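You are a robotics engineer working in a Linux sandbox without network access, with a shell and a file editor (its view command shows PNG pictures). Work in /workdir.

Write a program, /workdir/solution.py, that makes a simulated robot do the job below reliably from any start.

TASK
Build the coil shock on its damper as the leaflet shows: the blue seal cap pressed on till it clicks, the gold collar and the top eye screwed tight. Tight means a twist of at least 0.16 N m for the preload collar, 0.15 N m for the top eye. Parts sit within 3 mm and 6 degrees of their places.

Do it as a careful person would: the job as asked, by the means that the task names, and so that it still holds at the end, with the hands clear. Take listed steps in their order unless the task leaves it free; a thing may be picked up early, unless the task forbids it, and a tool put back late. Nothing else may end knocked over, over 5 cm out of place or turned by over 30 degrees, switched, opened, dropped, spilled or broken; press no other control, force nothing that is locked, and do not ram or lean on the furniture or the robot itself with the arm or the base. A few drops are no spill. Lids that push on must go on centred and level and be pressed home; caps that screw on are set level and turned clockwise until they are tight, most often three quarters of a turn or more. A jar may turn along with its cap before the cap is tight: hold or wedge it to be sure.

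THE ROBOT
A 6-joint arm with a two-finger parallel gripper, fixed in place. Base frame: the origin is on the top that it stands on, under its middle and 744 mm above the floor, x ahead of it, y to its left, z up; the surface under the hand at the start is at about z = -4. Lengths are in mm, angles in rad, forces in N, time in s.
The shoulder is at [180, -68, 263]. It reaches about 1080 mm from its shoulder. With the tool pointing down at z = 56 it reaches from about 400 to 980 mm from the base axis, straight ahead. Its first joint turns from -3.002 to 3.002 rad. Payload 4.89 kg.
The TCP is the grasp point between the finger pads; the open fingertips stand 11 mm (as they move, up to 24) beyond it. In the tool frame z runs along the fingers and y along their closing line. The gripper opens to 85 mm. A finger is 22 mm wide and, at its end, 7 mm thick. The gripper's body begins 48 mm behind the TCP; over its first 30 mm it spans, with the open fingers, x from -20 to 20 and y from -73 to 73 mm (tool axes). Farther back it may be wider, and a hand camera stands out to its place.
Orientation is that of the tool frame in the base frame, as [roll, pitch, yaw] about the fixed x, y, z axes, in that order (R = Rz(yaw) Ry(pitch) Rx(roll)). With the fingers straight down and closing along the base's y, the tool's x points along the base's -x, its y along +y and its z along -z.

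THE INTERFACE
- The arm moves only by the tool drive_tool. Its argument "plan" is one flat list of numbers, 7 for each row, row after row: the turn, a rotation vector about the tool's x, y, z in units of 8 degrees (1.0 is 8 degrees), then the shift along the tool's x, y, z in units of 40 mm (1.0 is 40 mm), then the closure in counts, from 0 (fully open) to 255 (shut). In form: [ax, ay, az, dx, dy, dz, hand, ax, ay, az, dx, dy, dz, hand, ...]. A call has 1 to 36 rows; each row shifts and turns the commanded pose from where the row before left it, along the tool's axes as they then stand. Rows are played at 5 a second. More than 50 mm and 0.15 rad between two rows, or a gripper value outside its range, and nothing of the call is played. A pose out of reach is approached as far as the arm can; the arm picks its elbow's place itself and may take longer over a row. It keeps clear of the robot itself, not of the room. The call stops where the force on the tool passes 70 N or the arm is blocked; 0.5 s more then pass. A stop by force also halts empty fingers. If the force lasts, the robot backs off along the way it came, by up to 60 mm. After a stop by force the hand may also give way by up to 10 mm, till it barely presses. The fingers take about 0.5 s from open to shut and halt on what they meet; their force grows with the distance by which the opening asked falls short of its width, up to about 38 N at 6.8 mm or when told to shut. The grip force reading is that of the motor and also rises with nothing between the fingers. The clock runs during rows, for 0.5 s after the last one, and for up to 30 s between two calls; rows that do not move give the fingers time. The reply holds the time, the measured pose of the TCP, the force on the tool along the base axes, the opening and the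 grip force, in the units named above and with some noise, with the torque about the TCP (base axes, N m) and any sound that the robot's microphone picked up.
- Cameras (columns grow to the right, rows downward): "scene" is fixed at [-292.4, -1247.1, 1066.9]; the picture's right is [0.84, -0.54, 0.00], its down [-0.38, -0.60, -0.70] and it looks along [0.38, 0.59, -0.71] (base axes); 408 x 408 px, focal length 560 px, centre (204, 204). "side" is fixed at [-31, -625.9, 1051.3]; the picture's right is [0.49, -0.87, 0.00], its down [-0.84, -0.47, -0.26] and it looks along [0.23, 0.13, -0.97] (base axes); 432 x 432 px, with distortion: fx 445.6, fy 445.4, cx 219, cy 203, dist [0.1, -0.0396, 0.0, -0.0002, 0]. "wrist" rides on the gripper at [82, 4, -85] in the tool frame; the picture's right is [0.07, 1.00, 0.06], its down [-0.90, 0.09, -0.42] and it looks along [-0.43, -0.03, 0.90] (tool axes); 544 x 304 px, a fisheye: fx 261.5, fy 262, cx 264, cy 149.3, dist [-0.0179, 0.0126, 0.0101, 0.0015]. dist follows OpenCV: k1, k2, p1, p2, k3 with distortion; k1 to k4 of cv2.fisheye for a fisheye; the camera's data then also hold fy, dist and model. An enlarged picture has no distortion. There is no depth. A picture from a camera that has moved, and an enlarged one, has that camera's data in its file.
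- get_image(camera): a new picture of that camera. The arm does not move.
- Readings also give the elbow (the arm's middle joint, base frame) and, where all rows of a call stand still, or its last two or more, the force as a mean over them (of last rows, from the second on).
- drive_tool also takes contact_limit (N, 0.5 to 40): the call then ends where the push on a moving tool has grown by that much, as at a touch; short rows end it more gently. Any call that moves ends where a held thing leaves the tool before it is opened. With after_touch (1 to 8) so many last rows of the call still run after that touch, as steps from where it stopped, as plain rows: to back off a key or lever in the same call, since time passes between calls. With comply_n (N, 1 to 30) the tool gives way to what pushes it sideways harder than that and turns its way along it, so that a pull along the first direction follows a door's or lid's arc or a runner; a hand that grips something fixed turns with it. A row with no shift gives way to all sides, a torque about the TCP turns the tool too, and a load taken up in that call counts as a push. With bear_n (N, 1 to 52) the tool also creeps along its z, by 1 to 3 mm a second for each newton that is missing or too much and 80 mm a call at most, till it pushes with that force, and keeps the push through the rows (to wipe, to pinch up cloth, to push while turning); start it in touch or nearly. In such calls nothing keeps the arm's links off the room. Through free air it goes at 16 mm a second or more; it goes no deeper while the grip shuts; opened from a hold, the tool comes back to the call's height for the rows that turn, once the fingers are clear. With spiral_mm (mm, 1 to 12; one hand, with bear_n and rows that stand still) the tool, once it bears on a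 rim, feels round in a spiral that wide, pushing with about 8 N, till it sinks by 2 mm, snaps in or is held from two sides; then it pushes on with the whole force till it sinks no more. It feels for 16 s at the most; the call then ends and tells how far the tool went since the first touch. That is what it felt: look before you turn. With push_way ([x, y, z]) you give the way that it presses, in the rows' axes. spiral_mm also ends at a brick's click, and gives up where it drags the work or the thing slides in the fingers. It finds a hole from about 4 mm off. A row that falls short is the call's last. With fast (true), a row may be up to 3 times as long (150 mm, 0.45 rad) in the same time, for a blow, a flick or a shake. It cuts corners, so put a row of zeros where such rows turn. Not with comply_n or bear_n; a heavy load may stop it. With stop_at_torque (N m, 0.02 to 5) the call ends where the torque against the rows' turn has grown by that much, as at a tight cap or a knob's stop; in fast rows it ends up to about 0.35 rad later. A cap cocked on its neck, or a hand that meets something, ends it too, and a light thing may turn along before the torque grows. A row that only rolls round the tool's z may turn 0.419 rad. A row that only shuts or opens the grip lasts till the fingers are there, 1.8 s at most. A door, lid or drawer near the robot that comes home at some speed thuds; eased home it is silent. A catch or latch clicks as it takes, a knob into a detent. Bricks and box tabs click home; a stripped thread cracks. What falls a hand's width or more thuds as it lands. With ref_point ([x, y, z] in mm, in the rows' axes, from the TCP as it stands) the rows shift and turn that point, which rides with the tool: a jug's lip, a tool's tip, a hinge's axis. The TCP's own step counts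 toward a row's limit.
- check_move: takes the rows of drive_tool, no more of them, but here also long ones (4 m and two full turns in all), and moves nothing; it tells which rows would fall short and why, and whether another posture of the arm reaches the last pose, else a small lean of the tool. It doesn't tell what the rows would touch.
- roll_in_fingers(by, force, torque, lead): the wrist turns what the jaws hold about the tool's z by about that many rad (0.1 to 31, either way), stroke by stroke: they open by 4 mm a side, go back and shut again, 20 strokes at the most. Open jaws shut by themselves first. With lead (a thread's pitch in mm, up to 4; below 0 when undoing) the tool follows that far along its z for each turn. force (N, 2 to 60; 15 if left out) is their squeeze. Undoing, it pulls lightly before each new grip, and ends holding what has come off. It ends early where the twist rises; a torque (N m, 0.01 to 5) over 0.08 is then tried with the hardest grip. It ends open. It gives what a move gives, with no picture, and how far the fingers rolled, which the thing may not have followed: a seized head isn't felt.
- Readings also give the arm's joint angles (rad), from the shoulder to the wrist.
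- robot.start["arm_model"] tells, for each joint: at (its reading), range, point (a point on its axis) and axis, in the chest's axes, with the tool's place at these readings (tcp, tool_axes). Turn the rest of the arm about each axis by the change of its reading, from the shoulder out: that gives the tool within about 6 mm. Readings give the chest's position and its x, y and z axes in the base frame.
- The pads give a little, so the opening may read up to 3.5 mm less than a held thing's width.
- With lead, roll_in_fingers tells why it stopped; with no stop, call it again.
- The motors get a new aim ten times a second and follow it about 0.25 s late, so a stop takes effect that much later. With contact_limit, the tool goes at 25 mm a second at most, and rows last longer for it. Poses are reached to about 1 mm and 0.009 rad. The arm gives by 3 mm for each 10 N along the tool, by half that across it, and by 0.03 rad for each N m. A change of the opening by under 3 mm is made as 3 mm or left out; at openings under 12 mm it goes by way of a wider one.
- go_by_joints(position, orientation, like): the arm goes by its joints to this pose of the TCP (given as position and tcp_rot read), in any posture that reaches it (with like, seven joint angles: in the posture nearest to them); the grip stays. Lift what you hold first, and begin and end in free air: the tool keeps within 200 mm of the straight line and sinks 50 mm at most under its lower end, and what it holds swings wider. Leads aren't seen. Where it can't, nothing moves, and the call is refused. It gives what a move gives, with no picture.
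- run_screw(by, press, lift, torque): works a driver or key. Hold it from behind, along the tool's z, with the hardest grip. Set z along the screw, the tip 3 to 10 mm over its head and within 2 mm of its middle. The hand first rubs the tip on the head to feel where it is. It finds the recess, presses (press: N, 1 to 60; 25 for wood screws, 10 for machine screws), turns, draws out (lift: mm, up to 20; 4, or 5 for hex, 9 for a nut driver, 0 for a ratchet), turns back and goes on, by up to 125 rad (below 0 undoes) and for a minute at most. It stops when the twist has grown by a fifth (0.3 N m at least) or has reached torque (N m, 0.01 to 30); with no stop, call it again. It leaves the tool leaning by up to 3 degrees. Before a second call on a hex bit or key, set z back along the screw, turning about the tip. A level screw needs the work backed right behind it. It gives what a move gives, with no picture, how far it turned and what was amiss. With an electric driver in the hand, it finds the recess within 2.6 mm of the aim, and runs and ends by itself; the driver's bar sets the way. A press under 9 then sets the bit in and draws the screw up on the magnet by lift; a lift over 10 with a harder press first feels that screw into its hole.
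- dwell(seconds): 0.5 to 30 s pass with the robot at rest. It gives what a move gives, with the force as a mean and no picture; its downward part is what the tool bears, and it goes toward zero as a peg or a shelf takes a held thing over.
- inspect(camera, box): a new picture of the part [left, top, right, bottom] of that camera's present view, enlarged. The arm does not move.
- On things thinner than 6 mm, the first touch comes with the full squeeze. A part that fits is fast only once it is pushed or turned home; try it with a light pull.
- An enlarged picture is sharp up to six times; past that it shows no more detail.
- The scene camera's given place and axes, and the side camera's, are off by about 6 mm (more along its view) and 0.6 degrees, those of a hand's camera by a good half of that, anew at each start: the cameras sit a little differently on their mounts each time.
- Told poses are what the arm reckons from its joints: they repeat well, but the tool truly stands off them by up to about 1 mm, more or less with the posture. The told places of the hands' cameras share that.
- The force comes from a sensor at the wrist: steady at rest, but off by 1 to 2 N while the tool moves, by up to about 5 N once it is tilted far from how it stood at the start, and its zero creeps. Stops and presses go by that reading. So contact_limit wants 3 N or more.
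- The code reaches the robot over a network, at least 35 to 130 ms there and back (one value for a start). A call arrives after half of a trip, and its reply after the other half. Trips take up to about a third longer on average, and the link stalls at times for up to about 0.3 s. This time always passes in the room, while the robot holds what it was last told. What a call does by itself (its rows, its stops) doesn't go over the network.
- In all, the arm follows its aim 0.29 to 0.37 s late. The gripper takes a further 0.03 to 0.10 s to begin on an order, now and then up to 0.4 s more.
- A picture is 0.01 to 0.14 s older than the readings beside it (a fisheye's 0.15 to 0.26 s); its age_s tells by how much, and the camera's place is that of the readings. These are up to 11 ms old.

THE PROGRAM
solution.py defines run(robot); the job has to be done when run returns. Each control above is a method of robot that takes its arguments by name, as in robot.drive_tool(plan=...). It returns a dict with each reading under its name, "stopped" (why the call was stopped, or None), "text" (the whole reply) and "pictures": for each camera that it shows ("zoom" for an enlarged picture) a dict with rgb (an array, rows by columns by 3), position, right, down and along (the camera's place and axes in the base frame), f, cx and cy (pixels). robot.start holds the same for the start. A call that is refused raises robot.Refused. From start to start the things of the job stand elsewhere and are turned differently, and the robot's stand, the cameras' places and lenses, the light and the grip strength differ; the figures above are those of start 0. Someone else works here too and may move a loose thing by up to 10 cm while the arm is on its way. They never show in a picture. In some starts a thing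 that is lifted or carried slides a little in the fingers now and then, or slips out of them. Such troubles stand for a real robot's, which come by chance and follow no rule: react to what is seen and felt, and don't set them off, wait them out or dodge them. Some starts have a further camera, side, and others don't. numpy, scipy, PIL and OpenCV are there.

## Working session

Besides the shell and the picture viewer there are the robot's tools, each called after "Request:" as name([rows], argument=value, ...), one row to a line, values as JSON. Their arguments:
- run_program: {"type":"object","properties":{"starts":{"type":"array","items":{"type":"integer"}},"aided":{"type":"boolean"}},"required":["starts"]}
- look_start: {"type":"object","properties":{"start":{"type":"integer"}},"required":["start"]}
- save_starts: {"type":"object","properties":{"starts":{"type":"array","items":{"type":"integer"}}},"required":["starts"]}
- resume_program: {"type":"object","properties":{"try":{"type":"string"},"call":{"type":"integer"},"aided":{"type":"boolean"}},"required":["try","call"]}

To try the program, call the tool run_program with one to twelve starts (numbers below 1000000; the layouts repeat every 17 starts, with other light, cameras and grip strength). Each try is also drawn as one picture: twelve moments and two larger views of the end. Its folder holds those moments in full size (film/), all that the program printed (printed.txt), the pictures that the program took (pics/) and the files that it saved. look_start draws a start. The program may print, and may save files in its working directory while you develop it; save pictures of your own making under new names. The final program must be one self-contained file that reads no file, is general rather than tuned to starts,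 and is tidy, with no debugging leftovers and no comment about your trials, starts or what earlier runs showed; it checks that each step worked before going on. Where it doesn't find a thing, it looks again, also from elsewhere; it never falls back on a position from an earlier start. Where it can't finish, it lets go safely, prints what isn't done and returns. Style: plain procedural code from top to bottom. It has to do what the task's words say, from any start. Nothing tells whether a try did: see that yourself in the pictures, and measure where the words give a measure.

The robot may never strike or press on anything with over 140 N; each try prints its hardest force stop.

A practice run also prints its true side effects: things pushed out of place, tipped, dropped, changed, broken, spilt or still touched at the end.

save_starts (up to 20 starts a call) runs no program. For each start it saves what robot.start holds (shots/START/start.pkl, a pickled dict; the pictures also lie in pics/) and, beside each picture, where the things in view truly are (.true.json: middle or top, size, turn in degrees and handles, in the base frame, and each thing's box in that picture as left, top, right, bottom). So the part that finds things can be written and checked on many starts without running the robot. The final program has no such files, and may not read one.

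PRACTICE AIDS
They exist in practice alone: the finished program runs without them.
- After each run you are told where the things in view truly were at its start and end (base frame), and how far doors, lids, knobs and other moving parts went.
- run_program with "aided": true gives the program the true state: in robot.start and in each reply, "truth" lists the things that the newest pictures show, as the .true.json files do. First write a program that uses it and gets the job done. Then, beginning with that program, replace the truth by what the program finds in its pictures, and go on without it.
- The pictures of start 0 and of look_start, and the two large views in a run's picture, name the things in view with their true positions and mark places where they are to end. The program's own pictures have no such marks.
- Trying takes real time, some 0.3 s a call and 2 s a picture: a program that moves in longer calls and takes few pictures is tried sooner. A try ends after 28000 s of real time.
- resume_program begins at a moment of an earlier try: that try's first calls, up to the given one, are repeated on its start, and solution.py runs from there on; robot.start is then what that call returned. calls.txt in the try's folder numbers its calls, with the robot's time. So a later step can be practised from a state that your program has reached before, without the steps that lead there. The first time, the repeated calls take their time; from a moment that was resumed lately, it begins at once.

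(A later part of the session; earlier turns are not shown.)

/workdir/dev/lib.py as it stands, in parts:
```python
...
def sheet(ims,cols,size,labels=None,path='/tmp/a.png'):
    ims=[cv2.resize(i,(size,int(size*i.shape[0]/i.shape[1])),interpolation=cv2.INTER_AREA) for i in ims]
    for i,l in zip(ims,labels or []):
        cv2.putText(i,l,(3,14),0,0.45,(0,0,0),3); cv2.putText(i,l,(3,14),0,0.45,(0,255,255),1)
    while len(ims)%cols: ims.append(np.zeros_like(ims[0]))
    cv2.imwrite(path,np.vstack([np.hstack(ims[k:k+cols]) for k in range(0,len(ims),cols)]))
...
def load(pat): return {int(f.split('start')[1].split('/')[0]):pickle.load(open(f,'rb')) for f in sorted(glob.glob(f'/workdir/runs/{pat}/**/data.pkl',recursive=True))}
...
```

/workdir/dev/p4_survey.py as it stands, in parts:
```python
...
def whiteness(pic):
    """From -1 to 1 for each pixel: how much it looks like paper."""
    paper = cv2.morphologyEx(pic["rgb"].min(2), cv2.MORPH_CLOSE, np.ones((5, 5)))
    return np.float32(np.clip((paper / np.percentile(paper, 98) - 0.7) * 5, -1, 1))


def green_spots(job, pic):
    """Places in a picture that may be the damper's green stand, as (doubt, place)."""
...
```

Request:
run_program(starts=[19,21,22,25,27,30,31,32], aided=true)

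```text
start 19: the program ran to its end; ended at 85 s after 81 calls; force stops 0; side effects: none; picture: runs/025_start19/film.png
truly, at the start (base frame, mm): shock damper middle [414.0, -389.0, 93.0], turned -99.0 degrees; thrust washer middle [483.0, -185.0, 24.0], turned 103.0 degrees; spring seat middle [396.0, -255.0, 14.0], turned 141.0 degrees; bump washer middle [385.0, -650.0, 24.0], turned 67.0 degrees; bump stop middle [495.0, -232.0, 19.0], turned -177.0 degrees; dust sleeve middle [555.0, -557.0, 40.0], turned 161.0 degrees; coil spring middle [477.0, -73.0, 50.0], turned 132.0 degrees; spring retainer middle [432.0, -594.0, 14.0], turned -31.0 degrees; rebound ring middle [414.0, -702.0, 14.0], turned 93.0 degrees; preload collar middle [546.0, -660.0, 24.0], turned 17.0 degrees; seal cap middle [312.0, -188.0, 15.0], turned -66.0 degrees; top eye middle [388.0, -544.0, 19.0], turned -122.0 degrees; spring board middle [393.0, -154.0, 13.0], turned -75.0 degrees; shock leaflet middle [717.0, -272.0, 133.0], turned -77.0 degrees
truly, at the end (base frame, mm): shock damper middle [414.0, -389.0, 93.0], turned -99.0 degrees; thrust washer middle [483.0, -185.0, 24.0], turned 103.0 degrees; spring seat middle [396.0, -255.0, 14.0], turned 141.0 degrees; bump washer middle [385.0, -650.0, 24.0], turned 67.0 degrees; bump stop middle [495.0, -232.0, 19.0], turned -177.0 degrees; dust sleeve middle [555.0, -557.0, 40.0], turned 161.0 degrees; coil spring middle [477.0, -73.0, 50.0], turned 132.0 degrees; spring retainer middle [432.0, -594.0, 14.0], turned -31.0 degrees; rebound ring middle [414.0, -702.0, 14.0], turned 93.0 degrees; preload collar middle [546.0, -660.0, 24.0], turned 17.0 degrees; seal cap middle [312.0, -188.0, 15.0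], turned -66.0 degrees; top eye middle [388.0, -544.0, 19.0], turned -122.0 degrees; collar board middle [472.0, -602.0, 13.0], turned -94.0 degrees; teal club shirt middle [660.0, -823.0, 35.0], its own corners (two of the hem, then the upper outer ends) [[712.0, -784.0, 1.0], [674.0, -842.0, 1.0], [554.0, -838.0, 1.0], [627.0, -791.0, 1.0]], the middle of its top edge [639.0, -805.0, 77.0], 17% lying open
leaflet err 2 20 1
near err [-2.   1.2 -4. ] damper (array([-0.07, -0.24,  1.6 ]), np.float64(-0.9), np.float64(0.72)) [-0.86 -4.7  -3.23]

start 21: the program ran to its end; ended at 78 s after 82 calls; force stops 0; side effects: none; picture: runs/025_start21/film.png
truly, at the start (base frame, mm): shock damper middle [291.0, 554.0, 91.0], turned -151.0 degrees; thrust washer middle [160.0, 337.0, 13.0], turned 97.0 degrees; spring seat middle [120.0, 779.0, 14.0], turned -44.0 degrees; bump washer middle [264.0, 846.0, 14.0], turned -70.0 degrees; bump stop middle [221.0, 232.0, 11.0], turned -98.0 degrees; dust sleeve middle [109.0, 654.0, 25.0], turned 141.0 degrees; coil spring middle [307.0, 157.0, 36.0], turned 63.0 degrees; spring retainer middle [265.0, 362.0, 6.0], turned 120.0 degrees; rebound ring middle [210.0, 771.0, 6.0], turned 99.0 degrees; preload collar middle [213.0, 853.0, 7.0], turned 60.0 degrees; seal cap middle [360.0, 371.0, 3.0], turned 98.0 degrees; top eye middle [328.0, 752.0, 11.0], turned -96.0 degrees; shock leaflet middle [-48.0, 412.0, 126.0], turned 100.0 degrees; collar board middle [210.0, 769.0, 5.0], turned 116.0 degrees
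truly, at the end (base frame, mm): shock damper middle [291.0, 554.0, 91.0], turned -151.0 degrees; thrust washer middle [160.0, 337.0, 13.0], turned 97.0 degrees; spring seat middle [120.0, 779.0, 14.0], turned -44.0 degrees; bump washer middle [264.0, 846.0, 14.0], turned -70.0 degrees; bump stop middle [221.0, 232.0, 11.0], turned -98.0 degrees; dust sleeve middle [109.0, 654.0, 25.0], turned 141.0 degrees; coil spring middle [307.0, 157.0, 36.0], turned 63.0 degrees; spring retainer middle [265.0, 362.0, 6.0], turned 120.0 degrees; rebound ring middle [210.0, 771.0, 6.0], turned 99.0 degrees; preload collar middle [213.0, 853.0, 7.0], turned 60.0 degrees; seal cap middle [360.0, 371.0, 3.0], turned 98.0 degrees; top eye middle [328.0, 752.0, 11.0], turned -96.0 degrees; collar board middle [210.0, 769.0, 5.0], turned 116.0 degrees; teal club shirt middle [73.0, 1012.0, 28.0], its own corners (two of the hem, then the upper outer ends) [[16.0, 981.0, -6.0], [61.0, 1034.0, -6.0], [180.0, 1013.0, -6.0], [101.0, 976.0, -6.0]], the middle of its top edge [91.0, 992.0, 70.0], 17% lying open
leaflet err 3 -107 2
near err [-3.1 -6.   3. ] damper (array([ 0.91, -0.68,  1.09]), np.float64(-1.0), np.float64(0.72)) [-3.22 -0.53 -4.61]

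start 22: the program ran to its end; ended at 77 s after 82 calls; force stops 0; side effects: none; picture: runs/025_start22/film.png
truly, at the start (base frame, mm): shock damper middle [227.0, -552.0, 87.0], turned -124.0 degrees; thrust washer middle [344.0, -368.0, 17.0], turned 83.0 degrees; spring seat middle [92.0, -694.0, 8.0], turned 57.0 degrees; bump washer middle [82.0, -765.0, 17.0], turned 69.0 degrees; bump stop middle [198.0, -216.0, 12.0], turned 45.0 degrees; dust sleeve middle [279.0, -698.0, 34.0], turned -114.0 degrees; coil spring middle [208.0, -274.0, 44.0], turned 154.0 degrees; spring retainer middle [240.0, -822.0, 16.0], turned -26.0 degrees; rebound ring middle [84.0, -610.0, 3.0], turned -11.0 degrees; preload collar middle [361.0, -265.0, 9.0], turned 153.0 degrees; seal cap middle [385.0, -364.0, 8.0], turned -78.0 degrees; top eye middle [184.0, -835.0, 13.0], turned -150.0 degrees; wiping cloth middle [314.0, -36.0, 14.0], its own corners [[349.0, -13.0, -5.0], [381.0, -93.0, -5.0], [234.0, -86.0, -5.0], [287.0, 91.0, -5.0]], 29% lying open; spring board middle [269.0, -311.0, 6.0], turned -96.0 degrees; shock leaflet middle [527.0, -515.0, 127.0], turned -106.0 degrees
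truly, at the end (base frame, mm): shock damper middle [227.0, -552.0, 87.0], turned -124.0 degrees; thrust washer middle [344.0, -368.0, 17.0], turned 83.0 degrees; spring seat middle [92.0, -694.0, 8.0], turned 57.0 degrees; bump washer middle [82.0, -765.0, 17.0], turned 69.0 degrees; bump stop middle [198.0, -216.0, 12.0], turned 45.0 degrees; dust sleeve middle [279.0, -698.0, 34.0], turned -114.0 degrees; coil spring middle [208.0, -274.0, 44.0], turned 154.0 degrees; spring retainer middle [240.0, -822.0, 16.0], turned -26.0 degrees; rebound ring middle [84.0, -610.0, 3.0], turned -11.0 degrees; preload collar middle [361.0, -265.0, 9.0], turned 153.0 degrees; seal cap middle [385.0, -364.0, 8.0], turned -78.0 degrees; top eye middle [184.0, -835.0, 13.0], turned -150.0 degrees; collar board middle [180.0, -749.0, 6.0], turned -110.0 degrees; teal club shirt middle [248.0, -1046.0, 29.0], its own corners (two of the hem, then the upper outer ends) [[311.0, -1032.0, -5.0], [254.0, -1070.0, -5.0], [146.0, -1017.0, -5.0], [231.0, -1003.0, -5.0]], the middle of its top edge [236.0, -1022.0, 71.0], 17% lying open
leaflet err -2 6 0
near err [0.9 4.1 2. ] damper (array([ 0.57, -0.19,  2.08]), np.float64(-1.7), np.float64(0.7)) [-5.1  -1.8   1.59]

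start 25: the program ran to its end; ended at 83 s after 83 calls; force stops 0; side effects: none; picture: runs/025_start25/film.png
truly, at the start (base frame, mm): shock damper middle [253.0, -465.0, 92.0], turned 122.0 degrees; thrust washer middle [363.0, -325.0, 21.0], turned 69.0 degrees; spring seat middle [393.0, -740.0, 20.0], turned 124.0 degrees; bump washer middle [241.0, -723.0, 21.0], turned 107.0 degrees; bump stop middle [346.0, -237.0, 17.0], turned -72.0 degrees; dust sleeve middle [336.0, -786.0, 39.0], turned 14.0 degrees; coil spring middle [486.0, -165.0, 22.0], turned 100.0 degrees; spring retainer middle [197.0, -246.0, 12.0], turned -156.0 degrees; rebound ring middle [369.0, -783.0, 12.0], turned -50.0 degrees; preload collar middle [255.0, -583.0, 13.0], turned -31.0 degrees; seal cap middle [368.0, -182.0, 13.0], turned -67.0 degrees; top eye middle [345.0, -600.0, 17.0], turned 53.0 degrees; shock leaflet middle [586.0, -433.0, 131.0], turned -90.0 degrees; spring board middle [296.0, -264.0, 11.0], turned -96.0 degrees
truly, at the end (base frame, mm): shock damper middle [253.0, -465.0, 92.0], turned 122.0 degrees; thrust washer middle [363.0, -325.0, 21.0], turned 69.0 degrees; spring seat middle [393.0, -740.0, 20.0], turned 124.0 degrees; bump washer middle [241.0, -723.0, 21.0], turned 107.0 degrees; bump stop middle [346.0, -237.0, 17.0], turned -72.0 degrees; dust sleeve middle [336.0, -786.0, 39.0], turned 14.0 degrees; coil spring middle [486.0, -165.0, 22.0], turned 100.0 degrees; spring retainer middle [197.0, -246.0, 12.0], turned -156.0 degrees; rebound ring middle [369.0, -783.0, 12.0], turned -50.0 degrees; preload collar middle [255.0, -583.0, 13.0], turned -31.0 degrees; seal cap middle [368.0, -182.0, 13.0], turned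 -67.0 degrees; top eye middle [345.0, -600.0, 17.0], turned 53.0 degrees; collar board middle [326.0, -678.0, 11.0], turned -97.0 degrees; teal club shirt middle [414.0, -978.0, 34.0], its own corners (two of the hem, then the upper outer ends) [[474.0, -953.0, 0.0], [424.0, -1001.0, 0.0], [308.0, -968.0, 0.0], [390.0, -939.0, 0.0]], the middle of its top edge [398.0, -956.0, 75.0], 17% lying open; shock leaflet middle [586.0, -433.0, 131.0], turned -90.0 degrees
leaflet err 2 -51 0
near err [-1.1  0.7 -3. ] damper (array([-0.45,  0.07,  0.34]), np.float64(-0.4), np.float64(0.62)) [-3.14 -0.06  0.68]

start 27: the program ran to its end; ended at 83 s after 83 calls; force stops 0; side effects: none; picture: runs/025_start27/film.png
truly, at the start (base frame, mm): shock damper middle [285.0, -289.0, 98.0], turned -63.0 degrees; thrust washer middle [424.0, -93.0, 21.0], turned 125.0 degrees; spring seat middle [234.0, -442.0, 13.0], turned 65.0 degrees; bump washer middle [221.0, -545.0, 21.0], turned -87.0 degrees; bump stop middle [233.0, -192.0, 17.0], turned 171.0 degrees; dust sleeve middle [322.0, -586.0, 41.0], turned 93.0 degrees; coil spring middle [423.0, -7.0, 51.0], turned 56.0 degrees; spring retainer middle [286.0, -20.0, 13.0], turned -149.0 degrees; rebound ring middle [191.0, -512.0, 13.0], turned 91.0 degrees; preload collar middle [396.0, -551.0, 22.0], turned 52.0 degrees; seal cap middle [367.0, 21.0, 13.0], turned 89.0 degrees; top eye middle [353.0, -431.0, 18.0], turned 91.0 degrees; collar board middle [313.0, -500.0, 11.0], turned -92.0 degrees; shock leaflet middle [618.0, -271.0, 131.0], turned -91.0 degrees; spring board middle [328.0, -73.0, 11.0], turned -72.0 degrees
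truly, at the end (base frame, mm): shock damper middle [285.0, -289.0, 98.0], turned -63.0 degrees; thrust washer middle [424.0, -93.0, 21.0], turned 125.0 degrees; spring seat middle [234.0, -442.0, 13.0], turned 65.0 degrees; bump washer middle [221.0, -545.0, 21.0], turned -87.0 degrees; bump stop middle [233.0, -192.0, 17.0], turned 171.0 degrees; dust sleeve middle [322.0, -586.0, 41.0], turned 93.0 degrees; coil spring middle [423.0, -7.0, 51.0], turned 56.0 degrees; spring retainer middle [286.0, -20.0, 13.0], turned -149.0 degrees; rebound ring middle [191.0, -512.0, 13.0], turned 91.0 degrees; preload collar middle [396.0, -551.0, 22.0], turned 52.0 degrees; seal cap middle [367.0, 21.0, 13.0], turned 89.0 degrees; top eye middle [353.0, -431.0, 18.0], turned 91.0 degrees; collar board middle [313.0, -500.0, 11.0], turned -92.0 degrees; teal club shirt middle [429.0, -781.0, 34.0], its own corners (two of the hem, then the upper outer ends) [[488.0, -754.0, 0.0], [439.0, -803.0, 0.0], [322.0, -774.0, 0.0], [403.0, -743.0, 0.0]], the middle of its top edge [412.0, -759.0, 75.0], 17% lying open
leaflet err 4 13 -1
near err [-1.   0.9 -3. ] damper (array([ 0.04, -0.15,  1.27]), np.float64(-0.8), np.float64(0.63)) [-0.47  0.84 -2.68]

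start 30: the program ran to its end; ended at 77 s after 81 calls; force stops 0; side effects: none; picture: runs/025_start30/film.png
truly, at the start (base frame, mm): shock damper middle [465.0, -312.0, 89.0], turned -63.0 degrees; thrust washer middle [449.0, -152.0, 19.0], turned 116.0 degrees; spring seat middle [540.0, -607.0, 19.0], turned -97.0 degrees; bump washer middle [388.0, -599.0, 19.0], turned 85.0 degrees; bump stop middle [351.0, -79.0, 15.0], turned -159.0 degrees; dust sleeve middle [375.0, -521.0, 36.0], turned -95.0 degrees; coil spring middle [300.0, -146.0, 46.0], turned -5.0 degrees; spring retainer middle [455.0, -567.0, 10.0], turned -119.0 degrees; rebound ring middle [421.0, -617.0, 10.0], turned -161.0 degrees; preload collar middle [371.0, -148.0, 11.0], turned -168.0 degrees; seal cap middle [505.0, -134.0, 1.0], turned -123.0 degrees; top eye middle [561.0, -541.0, 15.0], turned -82.0 degrees
truly, at the end (base frame, mm): shock damper middle [465.0, -312.0, 89.0], turned -63.0 degrees; thrust washer middle [449.0, -152.0, 19.0], turned 116.0 degrees; spring seat middle [540.0, -607.0, 19.0], turned -97.0 degrees; bump washer middle [388.0, -599.0, 19.0], turned 85.0 degrees; bump stop middle [351.0, -79.0, 15.0], turned -159.0 degrees; dust sleeve middle [375.0, -521.0, 36.0], turned -95.0 degrees; coil spring middle [300.0, -146.0, 46.0], turned -5.0 degrees; spring retainer middle [455.0, -567.0, 10.0], turned -119.0 degrees; rebound ring middle [421.0, -617.0, 10.0], turned -161.0 degrees; preload collar middle [371.0, -148.0, 11.0], turned -168.0 degrees; seal cap middle [505.0, -134.0, 1.0], turned -123.0 degrees; top eye middle [561.0, -541.0, 15.0], turned -82.0 degrees; collar board middle [468.0, -552.0, 9.0], turned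 -93.0 degrees; teal club shirt middle [639.0, -785.0, 31.0], its own corners (two of the hem, then the upper outer ends) [[692.0, -747.0, -2.0], [654.0, -805.0, -2.0], [534.0, -800.0, -2.0], [606.0, -753.0, -3.0]], the middle of its top edge [619.0, -768.0, 73.0], 17% lying open
leaflet err 0 0 0
near err [-1.1  0.   0. ] damper (array([-0.12, -0.18,  2.01]), np.float64(-0.7), np.float64(0.7)) [ 4.47 -0.83 -7.82]

start 31: the program ran to its end; ended at 80 s after 86 calls; force stops 0; side effects: none; picture: runs/025_start31/film.png
truly, at the start (base frame, mm): shock damper middle [136.0, -519.0, 87.0], turned -16.0 degrees; thrust washer middle [294.0, -379.0, 13.0], turned 79.0 degrees; spring seat middle [60.0, -819.0, 4.0], turned 7.0 degrees; bump washer middle [70.0, -767.0, 13.0], turned -109.0 degrees; bump stop middle [145.0, -324.0, 9.0], turned -144.0 degrees; dust sleeve middle [200.0, -627.0, 31.0], turned 173.0 degrees; coil spring middle [238.0, -227.0, 41.0], turned -3.0 degrees; spring retainer middle [223.0, -408.0, 4.0], turned -28.0 degrees; rebound ring middle [54.0, -685.0, 4.0], turned 85.0 degrees; preload collar middle [245.0, -777.0, 13.0], turned 175.0 degrees; seal cap middle [341.0, -239.0, 5.0], turned -161.0 degrees; top eye middle [129.0, -830.0, 6.0], turned 28.0 degrees; spring board middle [220.0, -312.0, 3.0], turned -100.0 degrees
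truly, at the end (base frame, mm): shock damper middle [136.0, -519.0, 87.0], turned -16.0 degrees; thrust washer middle [294.0, -379.0, 13.0], turned 79.0 degrees; spring seat middle [60.0, -819.0, 4.0], turned 7.0 degrees; bump washer middle [70.0, -767.0, 13.0], turned -109.0 degrees; bump stop middle [145.0, -324.0, 9.0], turned -144.0 degrees; dust sleeve middle [200.0, -627.0, 31.0], turned 173.0 degrees; coil spring middle [238.0, -227.0, 41.0], turned -3.0 degrees; spring retainer middle [223.0, -408.0, 4.0], turned -28.0 degrees; rebound ring middle [54.0, -685.0, 4.0], turned 85.0 degrees; preload collar middle [245.0, -777.0, 13.0], turned 175.0 degrees; top eye middle [129.0, -830.0, 6.0], turned 28.0 degrees; collar board middle [163.0, -719.0, 3.0], turned -93.0 degrees; teal club shirt middle [229.0, -1033.0, 26.0], its own corners (two of the hem, then the upper outer ends) [[292.0, -1020.0, -8.0], [234.0, -1057.0, -8.0], [126.0, -1004.0, -8.0], [212.0, -990.0, -8.0]], the middle of its top edge [217.0, -1009.0, 68.0], 17% lying open
leaflet err 302 -284 76
near err [ 119.9 -449.1    5. ] damper None [-4.78 -0.73  0.92]

start 32: the program ran to its end; ended at 72 s after 81 calls; force stops 0; side effects: none; picture: runs/025_start32/film.png
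truly, at the start (base frame, mm): shock damper middle [346.0, -319.0, 90.0], turned -73.0 degrees; thrust washer middle [413.0, -164.0, 14.0], turned 76.0 degrees; spring seat middle [449.0, -565.0, 14.0], turned 136.0 degrees; bump washer middle [287.0, -607.0, 14.0], turned -83.0 degrees; bump stop middle [348.0, -197.0, 11.0], turned 1.0 degrees; dust sleeve middle [250.0, -511.0, 34.0], turned 101.0 degrees; coil spring middle [448.0, -30.0, 44.0], turned 9.0 degrees; spring retainer middle [346.0, -75.0, 6.0], turned -44.0 degrees; rebound ring middle [462.0, -480.0, 6.0], turned -39.0 degrees; preload collar middle [350.0, -620.0, 7.0], turned -96.0 degrees; seal cap middle [394.0, -206.0, 7.0], turned -103.0 degrees; top eye middle [444.0, -647.0, 5.0], turned -134.0 degrees; shock leaflet middle [635.0, -258.0, 126.0], turned -90.0 degrees; spring board middle [334.0, -106.0, 5.0], turned -93.0 degrees
truly, at the end (base frame, mm): shock damper middle [346.0, -319.0, 90.0], turned -73.0 degrees; thrust washer middle [413.0, -164.0, 14.0], turned 76.0 degrees; spring seat middle [449.0, -565.0, 14.0], turned 136.0 degrees; bump washer middle [287.0, -607.0, 14.0], turned -83.0 degrees; bump stop middle [348.0, -197.0, 11.0], turned 1.0 degrees; dust sleeve middle [250.0, -511.0, 34.0], turned 101.0 degrees; coil spring middle [448.0, -30.0, 44.0], turned 9.0 degrees; spring retainer middle [346.0, -75.0, 6.0], turned -44.0 degrees; rebound ring middle [462.0, -480.0, 6.0], turned -39.0 degrees; preload collar middle [350.0, -620.0, 7.0], turned -96.0 degrees; seal cap middle [394.0, -206.0, 7.0], turned -103.0 degrees; top eye middle [444.0, -647.0, 5.0], turned -134.0 degrees; collar board middle [357.0, -534.0, 5.0], turned -75.0 degrees; teal club shirt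 middle [503.0, -811.0, 28.0], its own corners (two of the hem, then the upper outer ends) [[560.0, -780.0, -6.0], [515.0, -832.0, -6.0], [396.0, -812.0, -6.0], [475.0, -775.0, -6.0]], the middle of its top edge [485.0, -791.0, 70.0], 17% lying open
leaflet err 0 2 0
near err [-2.   2.9  3. ] damper (array([ 0.23, -0.09,  1.41]), np.float64(-0.9), np.float64(0.69)) [-5.54  1.02  2.73]
```

```bash
cd /workdir && rm /tmp/b.png; python3 - <<'EOF'
exec(open('dev/lib.py').read())
ims=[]
for s in (21,25,31):
    d=pickle.load(open(f'runs/025_start{s}/data.pkl','rb')); job=SimpleNamespace(**d['job'])
    ims+=[p['rgb'][...,::-1] for p in d['over']]; ims+=[cv2.cvtColor(np.uint8(whiteness(p)*127+128),cv2.COLOR_GRAY2BGR) for p in d['over']]
    print(s,[[(round(a,2),(b-job.damper)[:2].round()) for a,b in green_spots(job,p)] for p in d['over']])
sheet(ims,6,320)
EOF
```

```text
21 [[(np.float64(0.56), array([-19., -10.]))], [(np.float64(0.02), array([-3., -6.])), (np.float64(1.03), array([-315.,    6.]))], [(np.float64(0.78), array([-27., -22.]))]]
25 [[(np.float64(0.12), array([-1.,  1.])), (np.float64(0.18), array([-649.,  429.])), (np.float64(1.07), array([ 283., -111.]))], [(np.float64(0.2), array([-1., -3.]))], []]
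31 [[(np.float64(1.05), array([ 120., -449.]))], [], [(np.float64(1.1), array([  36., -449.]))]]
```

View /tmp/a.png

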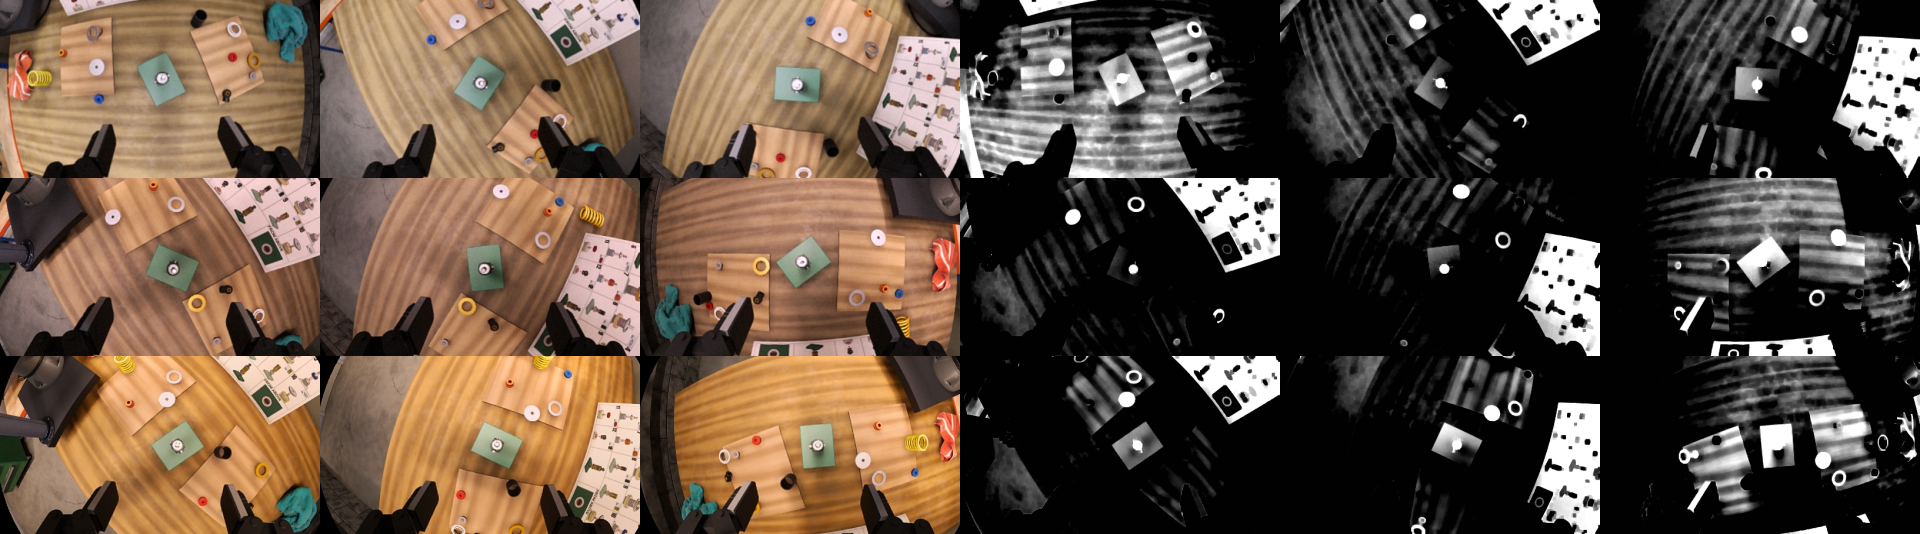

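```bash
cd /workdir; ls dev; wc -l dev/p*.py dev/t_*.py; cat dev/p0_head.py dev/p1_arm.py
```

```text
base0.py
lib.py
m1.py
m2.py
m3.py
m4.py
m5.py
m6.py
mont.py
p0_head.py
p1_arm.py
p2_cam.py
p3_fit.py
p4_survey.py
p5_measure.py
p6_pick.py
p7_build.py
t_a.py
t_b.py
t_collect.py
t_common.py
t_fine.py
truth.py
  102 dev/p0_head.py
  234 dev/p1_arm.py
   74 dev/p2_cam.py
  165 dev/p3_fit.py
   78 dev/p4_survey.py
  121 dev/p5_measure.py
  105 dev/p6_pick.py
  103 dev/p7_build.py
   15 dev/t_a.py
   21 dev/t_b.py
   37 dev/t_collect.py
   56 dev/t_common.py
   19 dev/t_fine.py
 1130 total
"""Builds the coil shock on its damper, part by part, in the leaflet's order.

Lengths are in mm, angles in rad, forces in N. Sizes of the work are nominal
and are multiplied by the scale that is measured on the damper.
"""
from itertools import product
from types import SimpleNamespace

import cv2
import numpy as np
from scipy.ndimage import uniform_filter1d
from scipy.spatial.transform import Rotation

UP = np.array([0.0, 0.0, 1.0])
DEG = np.pi / 180
ROD_TOP, HEAD_TOP, BOARD = 185.0, 109.5, 9.0
OPEN_BY, HOVER = 13.0, 50.0
LEAFLET_WIDTH = 420.0


class Stuck(Exception):
    """A step that cannot be done as things stand."""


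# ---------------------------------------------------------------- geometry

def unit(v):
    return v / np.linalg.norm(v, axis=-1, keepdims=True)


def wrap(angle):
    return (angle + np.pi) % (2 * np.pi) - np.pi


def turn(rotvec):
    return Rotation.from_rotvec(rotvec).as_matrix()


def level(heading):
    return np.array([np.cos(heading), np.sin(heading), 0.0])


def hand_axes(heading, lean):
    """Tool axes with the fingers leaning from straight down toward the heading, camera on top."""
    x = np.cos(lean) * level(heading) + np.sin(lean) * UP
    z = np.sin(lean) * level(heading) - np.cos(lean) * UP
    return np.stack([x, np.cross(z, x), z], 1)


# ---------------------------------------------------------------- the work

def lathe(*tubes):
    """A shape of tubes round its z axis, each as (bore radius, lower radius, upper radius, from z, to z)."""
    return SimpleNamespace(pieces=[(tubes, np.zeros(3), np.eye(3))] if tubes else [], coil=None, lines=[])


def coil_shape():
    shape = lathe()
    shape.coil = (20.85, 2.8, [-3.5, -2.66, 2.66, 3.5], [-37.5, -33.0, 33.0, 37.5])
    return shape


def eye_shape():
    shape = lathe((4.4, 10.2, 10.2, -23.1, -12.3))
    shape.pieces.append(([(5.95, 12.25, 12.25, -7.1, 7.1), (4.5, 5.95, 5.95, -7.45, 7.45)],
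                         np.zeros(3), turn([0, np.pi / 2, 0])))
    return shape


def describe(name, shape, radius, ends, hold, leans, rest, ledges, reversible=False):
    """ends: lowest and highest z; hold: radius and z at which the pads take it; leans: the hand's
    leans against its axis in degrees, best first; rest: height of its origin on the finished shock."""
    return SimpleNamespace(name=name, shape=shape, radius=radius, ends=ends, hold=hold,
                           leans=np.array(leans) * DEG, rest=rest, reversible=reversible,
                           ledges=ledges)


DEEP, SHALLOW = (54, 47, 40, 34), (22, 12, 32, 54, 44, 0)
PARTS = [
    describe("preload collar", lathe((15.04, 24.45, 24.45, -5.4, 5.4)), 24.7, (-5.4, 5.4), (24.5, 0), (58, 63), 72.7, [102], True),
    describe("thrust washer", lathe((14.27, 23.6, 23.6, -1, 1)), 23.8, (-1, 1), (23, 0), DEEP, 79.1, [102], True),
    describe("spring seat", lathe((14.3, 23.75, 23.75, -4.4, -1.5), (14.3, 17, 17, -1.5, 4.4)),
             23.8, (-4.4, 4.4), (16.5, 1.7), DEEP, 84.5, [102]),
    describe("seal cap", lathe((11.1, 13.7, 13.7, -4.95, 1.5), (5.4, 13.7, 13.7, 1.5, 4.95)),
             13.9, (-4.95, 4.95), (13.4, 0.5), DEEP, 108.5, [157]),
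    describe("bump washer", lathe((5.6, 12.15, 12.15, -1, 1)), 12.4, (-1, 1), (12, 0), DEEP, 114.5, [163.6], True),
    describe("bump stop", lathe((5.26, 12.6, 12.8, -8.9, -3.5), (5.26, 12.8, 11, -3.5, 1), (5.26, 11.55, 10.45, 1, 8.9)),
             13, (-8.9, 8.9), (12.5, 0), DEEP, 124.4, [185, 163.6]),
    describe("dust sleeve", lathe((14.7, 16.9, 16.9, -30.7, 30.7)), 17, (-30.7, 30.7), (16.5, 15), SHALLOW, 119, [132, 113.5], True),
    describe("coil spring", coil_shape(), 24, (-40.4, 40.4), (23.5, 20), SHALLOW, 123, [150], True),
    describe("spring retainer", lathe((4.48, 17, 17, -4.4, 0.8), (4.48, 23.6, 23.6, 0.8, 4.4)),
             23.8, (-4.4, 4.4), (23, 2.6), SHALLOW, 163, [185]),
    describe("rebound ring", lathe((4.28, 13.66, 13.66, -4.4, 4.4)), 13.9, (-4.4, 4.4), (13.6, 0.5), SHALLOW, 172, [185], True),
    describe("top eye", eye_shape(), 12.4, (-23.1, 12.3), (12.3, 0), (60, 70, 50, 80, 90, -50, -40, -60), 200, []),
]
COLLAR, THRUST_WASHER, SEAT, CAP, BUMP_WASHER, BUMP_STOP, SLEEVE, SPRING, RETAINER, RING, EYE = PARTS

TIP_TUBES = [(0, 3.95, 3.02, 183.3, ROD_TOP), (0, 3.95, 3.95, 163.6, 183.3)]
ROD_TIP = lathe(*TIP_TUBES)
DAMPER = lathe(*TIP_TUBES, (0, 4.95, 4.95, HEAD_TOP, 163.6), (0, 10.95, 9.85, 107.8, HEAD_TOP),
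               (0, 10.95, 10.95, 103.6, 107.8), (0, 13.9, 12.55, 101.4, 103.6), (0, 13.9, 13.9, 74, 101.4))


# ---------------------------------------------------------------- the arm and the room it needs

def read_arm(start):
    """Link lengths and offsets of the arm, from its model."""
    model = start["arm_model"]
    at = np.array(model["point"]) + start["chest position"]
    axis = np.array(model["axis"])
    tcp = np.array(model["tcp"]) + start["chest position"]
    side = (at - at[0]) @ axis[1]
    flat = at - np.outer(side, axis[1])
    return SimpleNamespace(
        base=at[0], side=side[5], elbow_side=side[3],
        upper=np.linalg.norm(flat[3] - flat[1]), fore=np.linalg.norm(flat[4] - flat[3]),
        wrist=(at[5] - at[6]) @ axis[5], tool=(tcp - at[5]) @ axis[6])


def inward(job, point):
    """Heading from a point toward the arm's base."""
    way = job.arm.base - point
    return np.arctan2(way[1], way[0])


def arm_balls(arm, p, R):
    """Balls (x, y, z, radius) that cover the links at a tool pose; None if it is out of reach."""
    centre = p - arm.tool * R[:, 2]
    out = centre - arm.base
    if np.hypot(*out[:2]) < arm.side + 60:
        return None
    swing = np.arctan2(out[1], out[0]) - np.arcsin(arm.side / np.hypot(*out[:2]))
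    hinge = level(swing + np.pi / 2)
    across = np.cross(hinge, R[:, 2])
    if np.linalg.norm(across) < 0.25 or unit(across) @ R[:, 0] < np.cos(2.95):
        return None
    knuckle = centre + arm.wrist * unit(across)
    span = knuckle - arm.side * hinge - arm.base
    reach = np.linalg.norm(span)
    if not 140 < reach < arm.upper + arm.fore - 12:
        return None
    bend = np.arccos((arm.upper ** 2 + reach ** 2 - arm.fore ** 2) / (2 * arm.upper * reach))
    elbow = arm.base + turn(-bend * hinge) @ span * arm.upper / reach + arm.elbow_side * hinge
    end = arm.base + span + arm.elbow_side * hinge
    links = [(elbow, end, 48, 10), (end - 20 * hinge, knuckle, 52, 4), (knuckle, centre, 52, 3),
             (centre - 15 * R[:, 2], p - 140 * R[:, 2], 46, 4)]
    return np.vstack([np.linspace([*a, r], [*b, r], n) for a, b, r, n in links])


def tip_reach(gap):
    """How far the fingertips stand beyond the TCP: the fingers swing on links."""
    return np.sqrt(57.0 ** 2 - (gap / 2 - 5.5) ** 2) - 32.7


def hand_balls(job, gap):
    """Balls (x, y, z, radius) in the tool frame that cover fingers, body and camera."""
    tip, half = tip_reach(gap), gap / 2
    balls = [[0, 0, z, 40] for z in (-95, -120)]
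    for s in (-1, 1):
        balls += [[x, s * (half + y * (7 + back / 5)), tip - back, 0]
                  for x in (-11, -4, 4, 11) for y in (0, 1) for back in (0, 7, 15, 25, 37)]
        for x in (-8, 8):
            balls += list(np.linspace([x, s * (half + 10), tip - 50, 11], [x, s * (54 + gap / 12), -68, 13], 3))
        balls += [[0, s * 18, -68, 22], [0, s * 45, -90, 20]]
    camera = job.mount["position"] - 14 * job.mount["along"]
    return np.vstack([balls, [*camera, 24], np.linspace([*camera, 14], [35, 0, -125, 14], 4)])


def clearance(job, balls, skip=()):
    """Least distance of the balls from the leaflet and from the upright cylinders round things."""
    xy, z, radius = balls[:, :2], balls[:, 2], balls[:, 3]
    least = np.inf
    posts = [post for name, group in job.posts.items() if name not in skip for post in group]
    if posts:
        posts = np.array(posts)
        aside = np.linalg.norm(xy[:, None] - posts[:, :2], axis=2) - posts[:, 2]
        above = z[:, None] - posts[:, 3]
        apart = np.hypot(np.maximum(aside, 0), np.maximum(above, 0)) + np.minimum(np.maximum(aside, above), 0)
        least = (apart - radius[:, None]).min()
    if job.leaflet:
        foot, back = job.leaflet
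        ahead, height = (foot - xy) @ back, z - job.table
        beside = np.abs((xy - foot) @ [-back[1], back[0]]) - LEAFLET_WIDTH / 2
        apart = np.maximum.reduce([0.87 * ahead + 0.5 * height, beside, height - 275])
        least = min(least, (np.minimum(apart, ahead + 200) - radius).min() - 12)
    return least


def room(job, p, R, gap, skip=()):
    """Clearance of the arm, the hand and its load at a pose; below zero where it cannot stand."""
    links = arm_balls(job.arm, p, R)
    if links is None:
        return -np.inf
    hand = np.vstack([hand_balls(job, gap), *job.load])
    hand[:, :3] = p + hand[:, :3] @ R.T
    balls = np.vstack([links, hand])
    bulky = balls[:len(balls) - len(job.load)]
    bulky = bulky[bulky[:, 3] > 0]
    return min(clearance(job, balls, skip), (bulky[:, 2] - bulky[:, 3]).min() - job.table - 12)


# ---------------------------------------------------------------- moving

def note(job, reply):
    job.reply = reply
    job.p = np.array(reply["position"], float)
    job.R = Rotation.from_euler("xyz", reply["tcp_rot"]).as_matrix()
    job.gap = reply["finger_gap"]
    return reply


def plan_through(job, poses):
    """The flat list of rows that leads from the present pose through the poses."""
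    plan, p0, R0 = [], job.p, job.R
    for p, R in poses:
        plan += [*Rotation.from_matrix(R0.T @ R).as_rotvec() / (8 * DEG), *(p - p0) @ R0 / 40, job.closure]
        p0, R0 = p, R
    return [float(v) for v in plan]


def play(job, poses, **options):
    """Drives through the poses; true if the tool was not stopped on the way."""
    for i in range(0, len(poses), 36):
        reply = note(job, job.robot.drive_tool(plan=plan_through(job, poses[i:i + 36]), **options))
        if reply["stopped"] or "out of reach" in reply["text"]:
            return False
    return True


def line(p0, p1, R, step):
    count = max(1, int(np.ceil(np.linalg.norm(p1 - p0) / step)))
    return [(p, R) for p in np.linspace(p0, p1, count + 1)[1:]]


def to_polar(job, p, R):
    """Bearing and distance from the base, height, and heading, roll and lean against that bearing."""
    out = p - job.arm.base
    bearing = np.arctan2(out[1], out[0])
    heading, roll, lean = Rotation.from_matrix(R @ np.diag([1, -1, -1])).as_euler("ZXY")
    return np.array([bearing, np.hypot(*out[:2]), p[2], wrap(heading - bearing - np.pi), roll, -lean])


def from_polar(job, polar):
    bearing, distance, z, heading, roll, lean = polar
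    p = job.arm.base * [1, 1, 0] + distance * level(bearing) + z * UP
    R = Rotation.from_euler("ZXY", [heading + bearing + np.pi, roll, -lean]).as_matrix()
    return p, R @ np.diag([1, -1, -1])


def sweep(job, stations):
    """Poses, one row apart, through stations in polar form."""
    poses = []
    for a, b in zip(stations, stations[1:]):
        d = b - a
        length = np.linalg.norm([d[0] * max(a[1], b[1]), d[1], d[2]])
        angle = np.linalg.norm([d[0] + d[3], d[4], d[5]])
        count = int(np.ceil(max(length / 35, angle / 0.115) - 0.01))
        poses += [from_polar(job, polar) for polar in np.linspace(a, b, count + 1)[1:]]
    return poses


def shortfall(job, poses):
    """What the robot says keeps it from following the poses; empty if nothing does."""
    picks = np.unique(np.linspace(0, len(poses) - 1, 36).round().astype(int))
    try:
        return job.robot.check_move(plan=plan_through(job, [poses[i] for i in picks])).get("would fall short", "")
    except job.robot.Refused as refusal:
        return str(refusal)


def find_route(job, p, R, then=()):
    """A free way to a pose, from which the poses `then` are in reach too; None if there is none."""
    a, b = to_polar(job, job.p, job.R), to_polar(job, p, R)
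    here, there = room(job, job.p, job.R, job.gap), room(job, p, R, job.gap)
    if not np.isfinite(there):
        return None
    need = min(15, there - 2, here - 2 if np.isfinite(here) else 0)
    routes = [[a, b]]
    for height in job.table + np.array([130, 240, 330]):
        over = [np.r_[s[:2], max(s[2], height), s[3:]] for s in (a, b)]
        routes += [[a, *over, b], [a, np.r_[b[0], a[1:]], over[1], b], [a, over[0], np.r_[a[0], over[1][1:]], over[1], b]]
    for lift, height in ((60, 250), (120, 260), (0, 260), (120, 340), (220, 340)):
        top = job.table + height
        over = [np.r_[s[:2], max(s[2], min(s[2] + lift, top)), s[3:]] for s in (a, b)]
        hubs = [np.r_[s[0], 580, top, s[3], 0, np.clip(s[5], 0, 0.35)] for s in (a, b)]
        routes += [[a, over[0], *hubs, over[1], b], [a, over[0], hubs[1], over[1], b]]
    for stations in routes:
        poses = sweep(job, stations) or [(p, R)]
        if all(room(job, *pose, job.gap) >= need for pose in poses):
            trouble = shortfall(job, poses + list(then))
            if not trouble:
                return poses
            if "no clear posture" in trouble:
                break
    return None


def go_to(job, p, R, then=()):
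    """Travels to a pose; false, with nothing moved, if there is no way."""
    route = find_route(job, p, R, then)
    if route and not play(job, route + route[-1:]):
        raise Stuck("the arm was stopped on its way")
    return bool(route)


def set_gap(job, gap):
    job.closure = float(np.clip(255 - 3.0 * gap, 0, 255))
    play(job, [(job.p, job.R)] * 2)


def shift(job, by, step=20, **options):
    """Moves the tool straight by a vector; true if it went all the way."""
    return play(job, line(job.p, job.p + by, job.R, step), **options)


def trim(job, point, target, R):
    """Brings a point of the tool frame onto a target by short steps, as the joints stick a little."""
    for attempt in range(6):
        miss = target - job.p - job.R @ point
        twist = Rotation.from_matrix(R @ job.R.T).as_rotvec()
        if np.hypot(*miss[:2]) < 0.25 + 0.05 * attempt and abs(miss[2]) < 0.8 and np.linalg.norm(twist) < 0.012:
            return
        gain = 1.0 if np.linalg.norm(miss) > 1.5 else 0.6
        twist *= np.linalg.norm(twist) > 0.008
        count = int(max(np.linalg.norm(miss) / 20, np.linalg.norm(twist) / 0.1)) + 1
        axes = [turn(twist * k / count) @ job.R for k in range(1, count + 1)]
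        poses = [(target - miss + gain * miss * (k + 1) / count - A @ point, A) for k, A in enumerate(axes)]
        if not play(job, poses + poses[-1:]):
            raise Stuck("the hand was stopped while lining up")


def feel(job):
    """Mean force and torque on the tool at rest."""
    reply = note(job, job.robot.dwell(seconds=0.5))
    return np.array(reply["force"]), np.array(reply["torque"])
```

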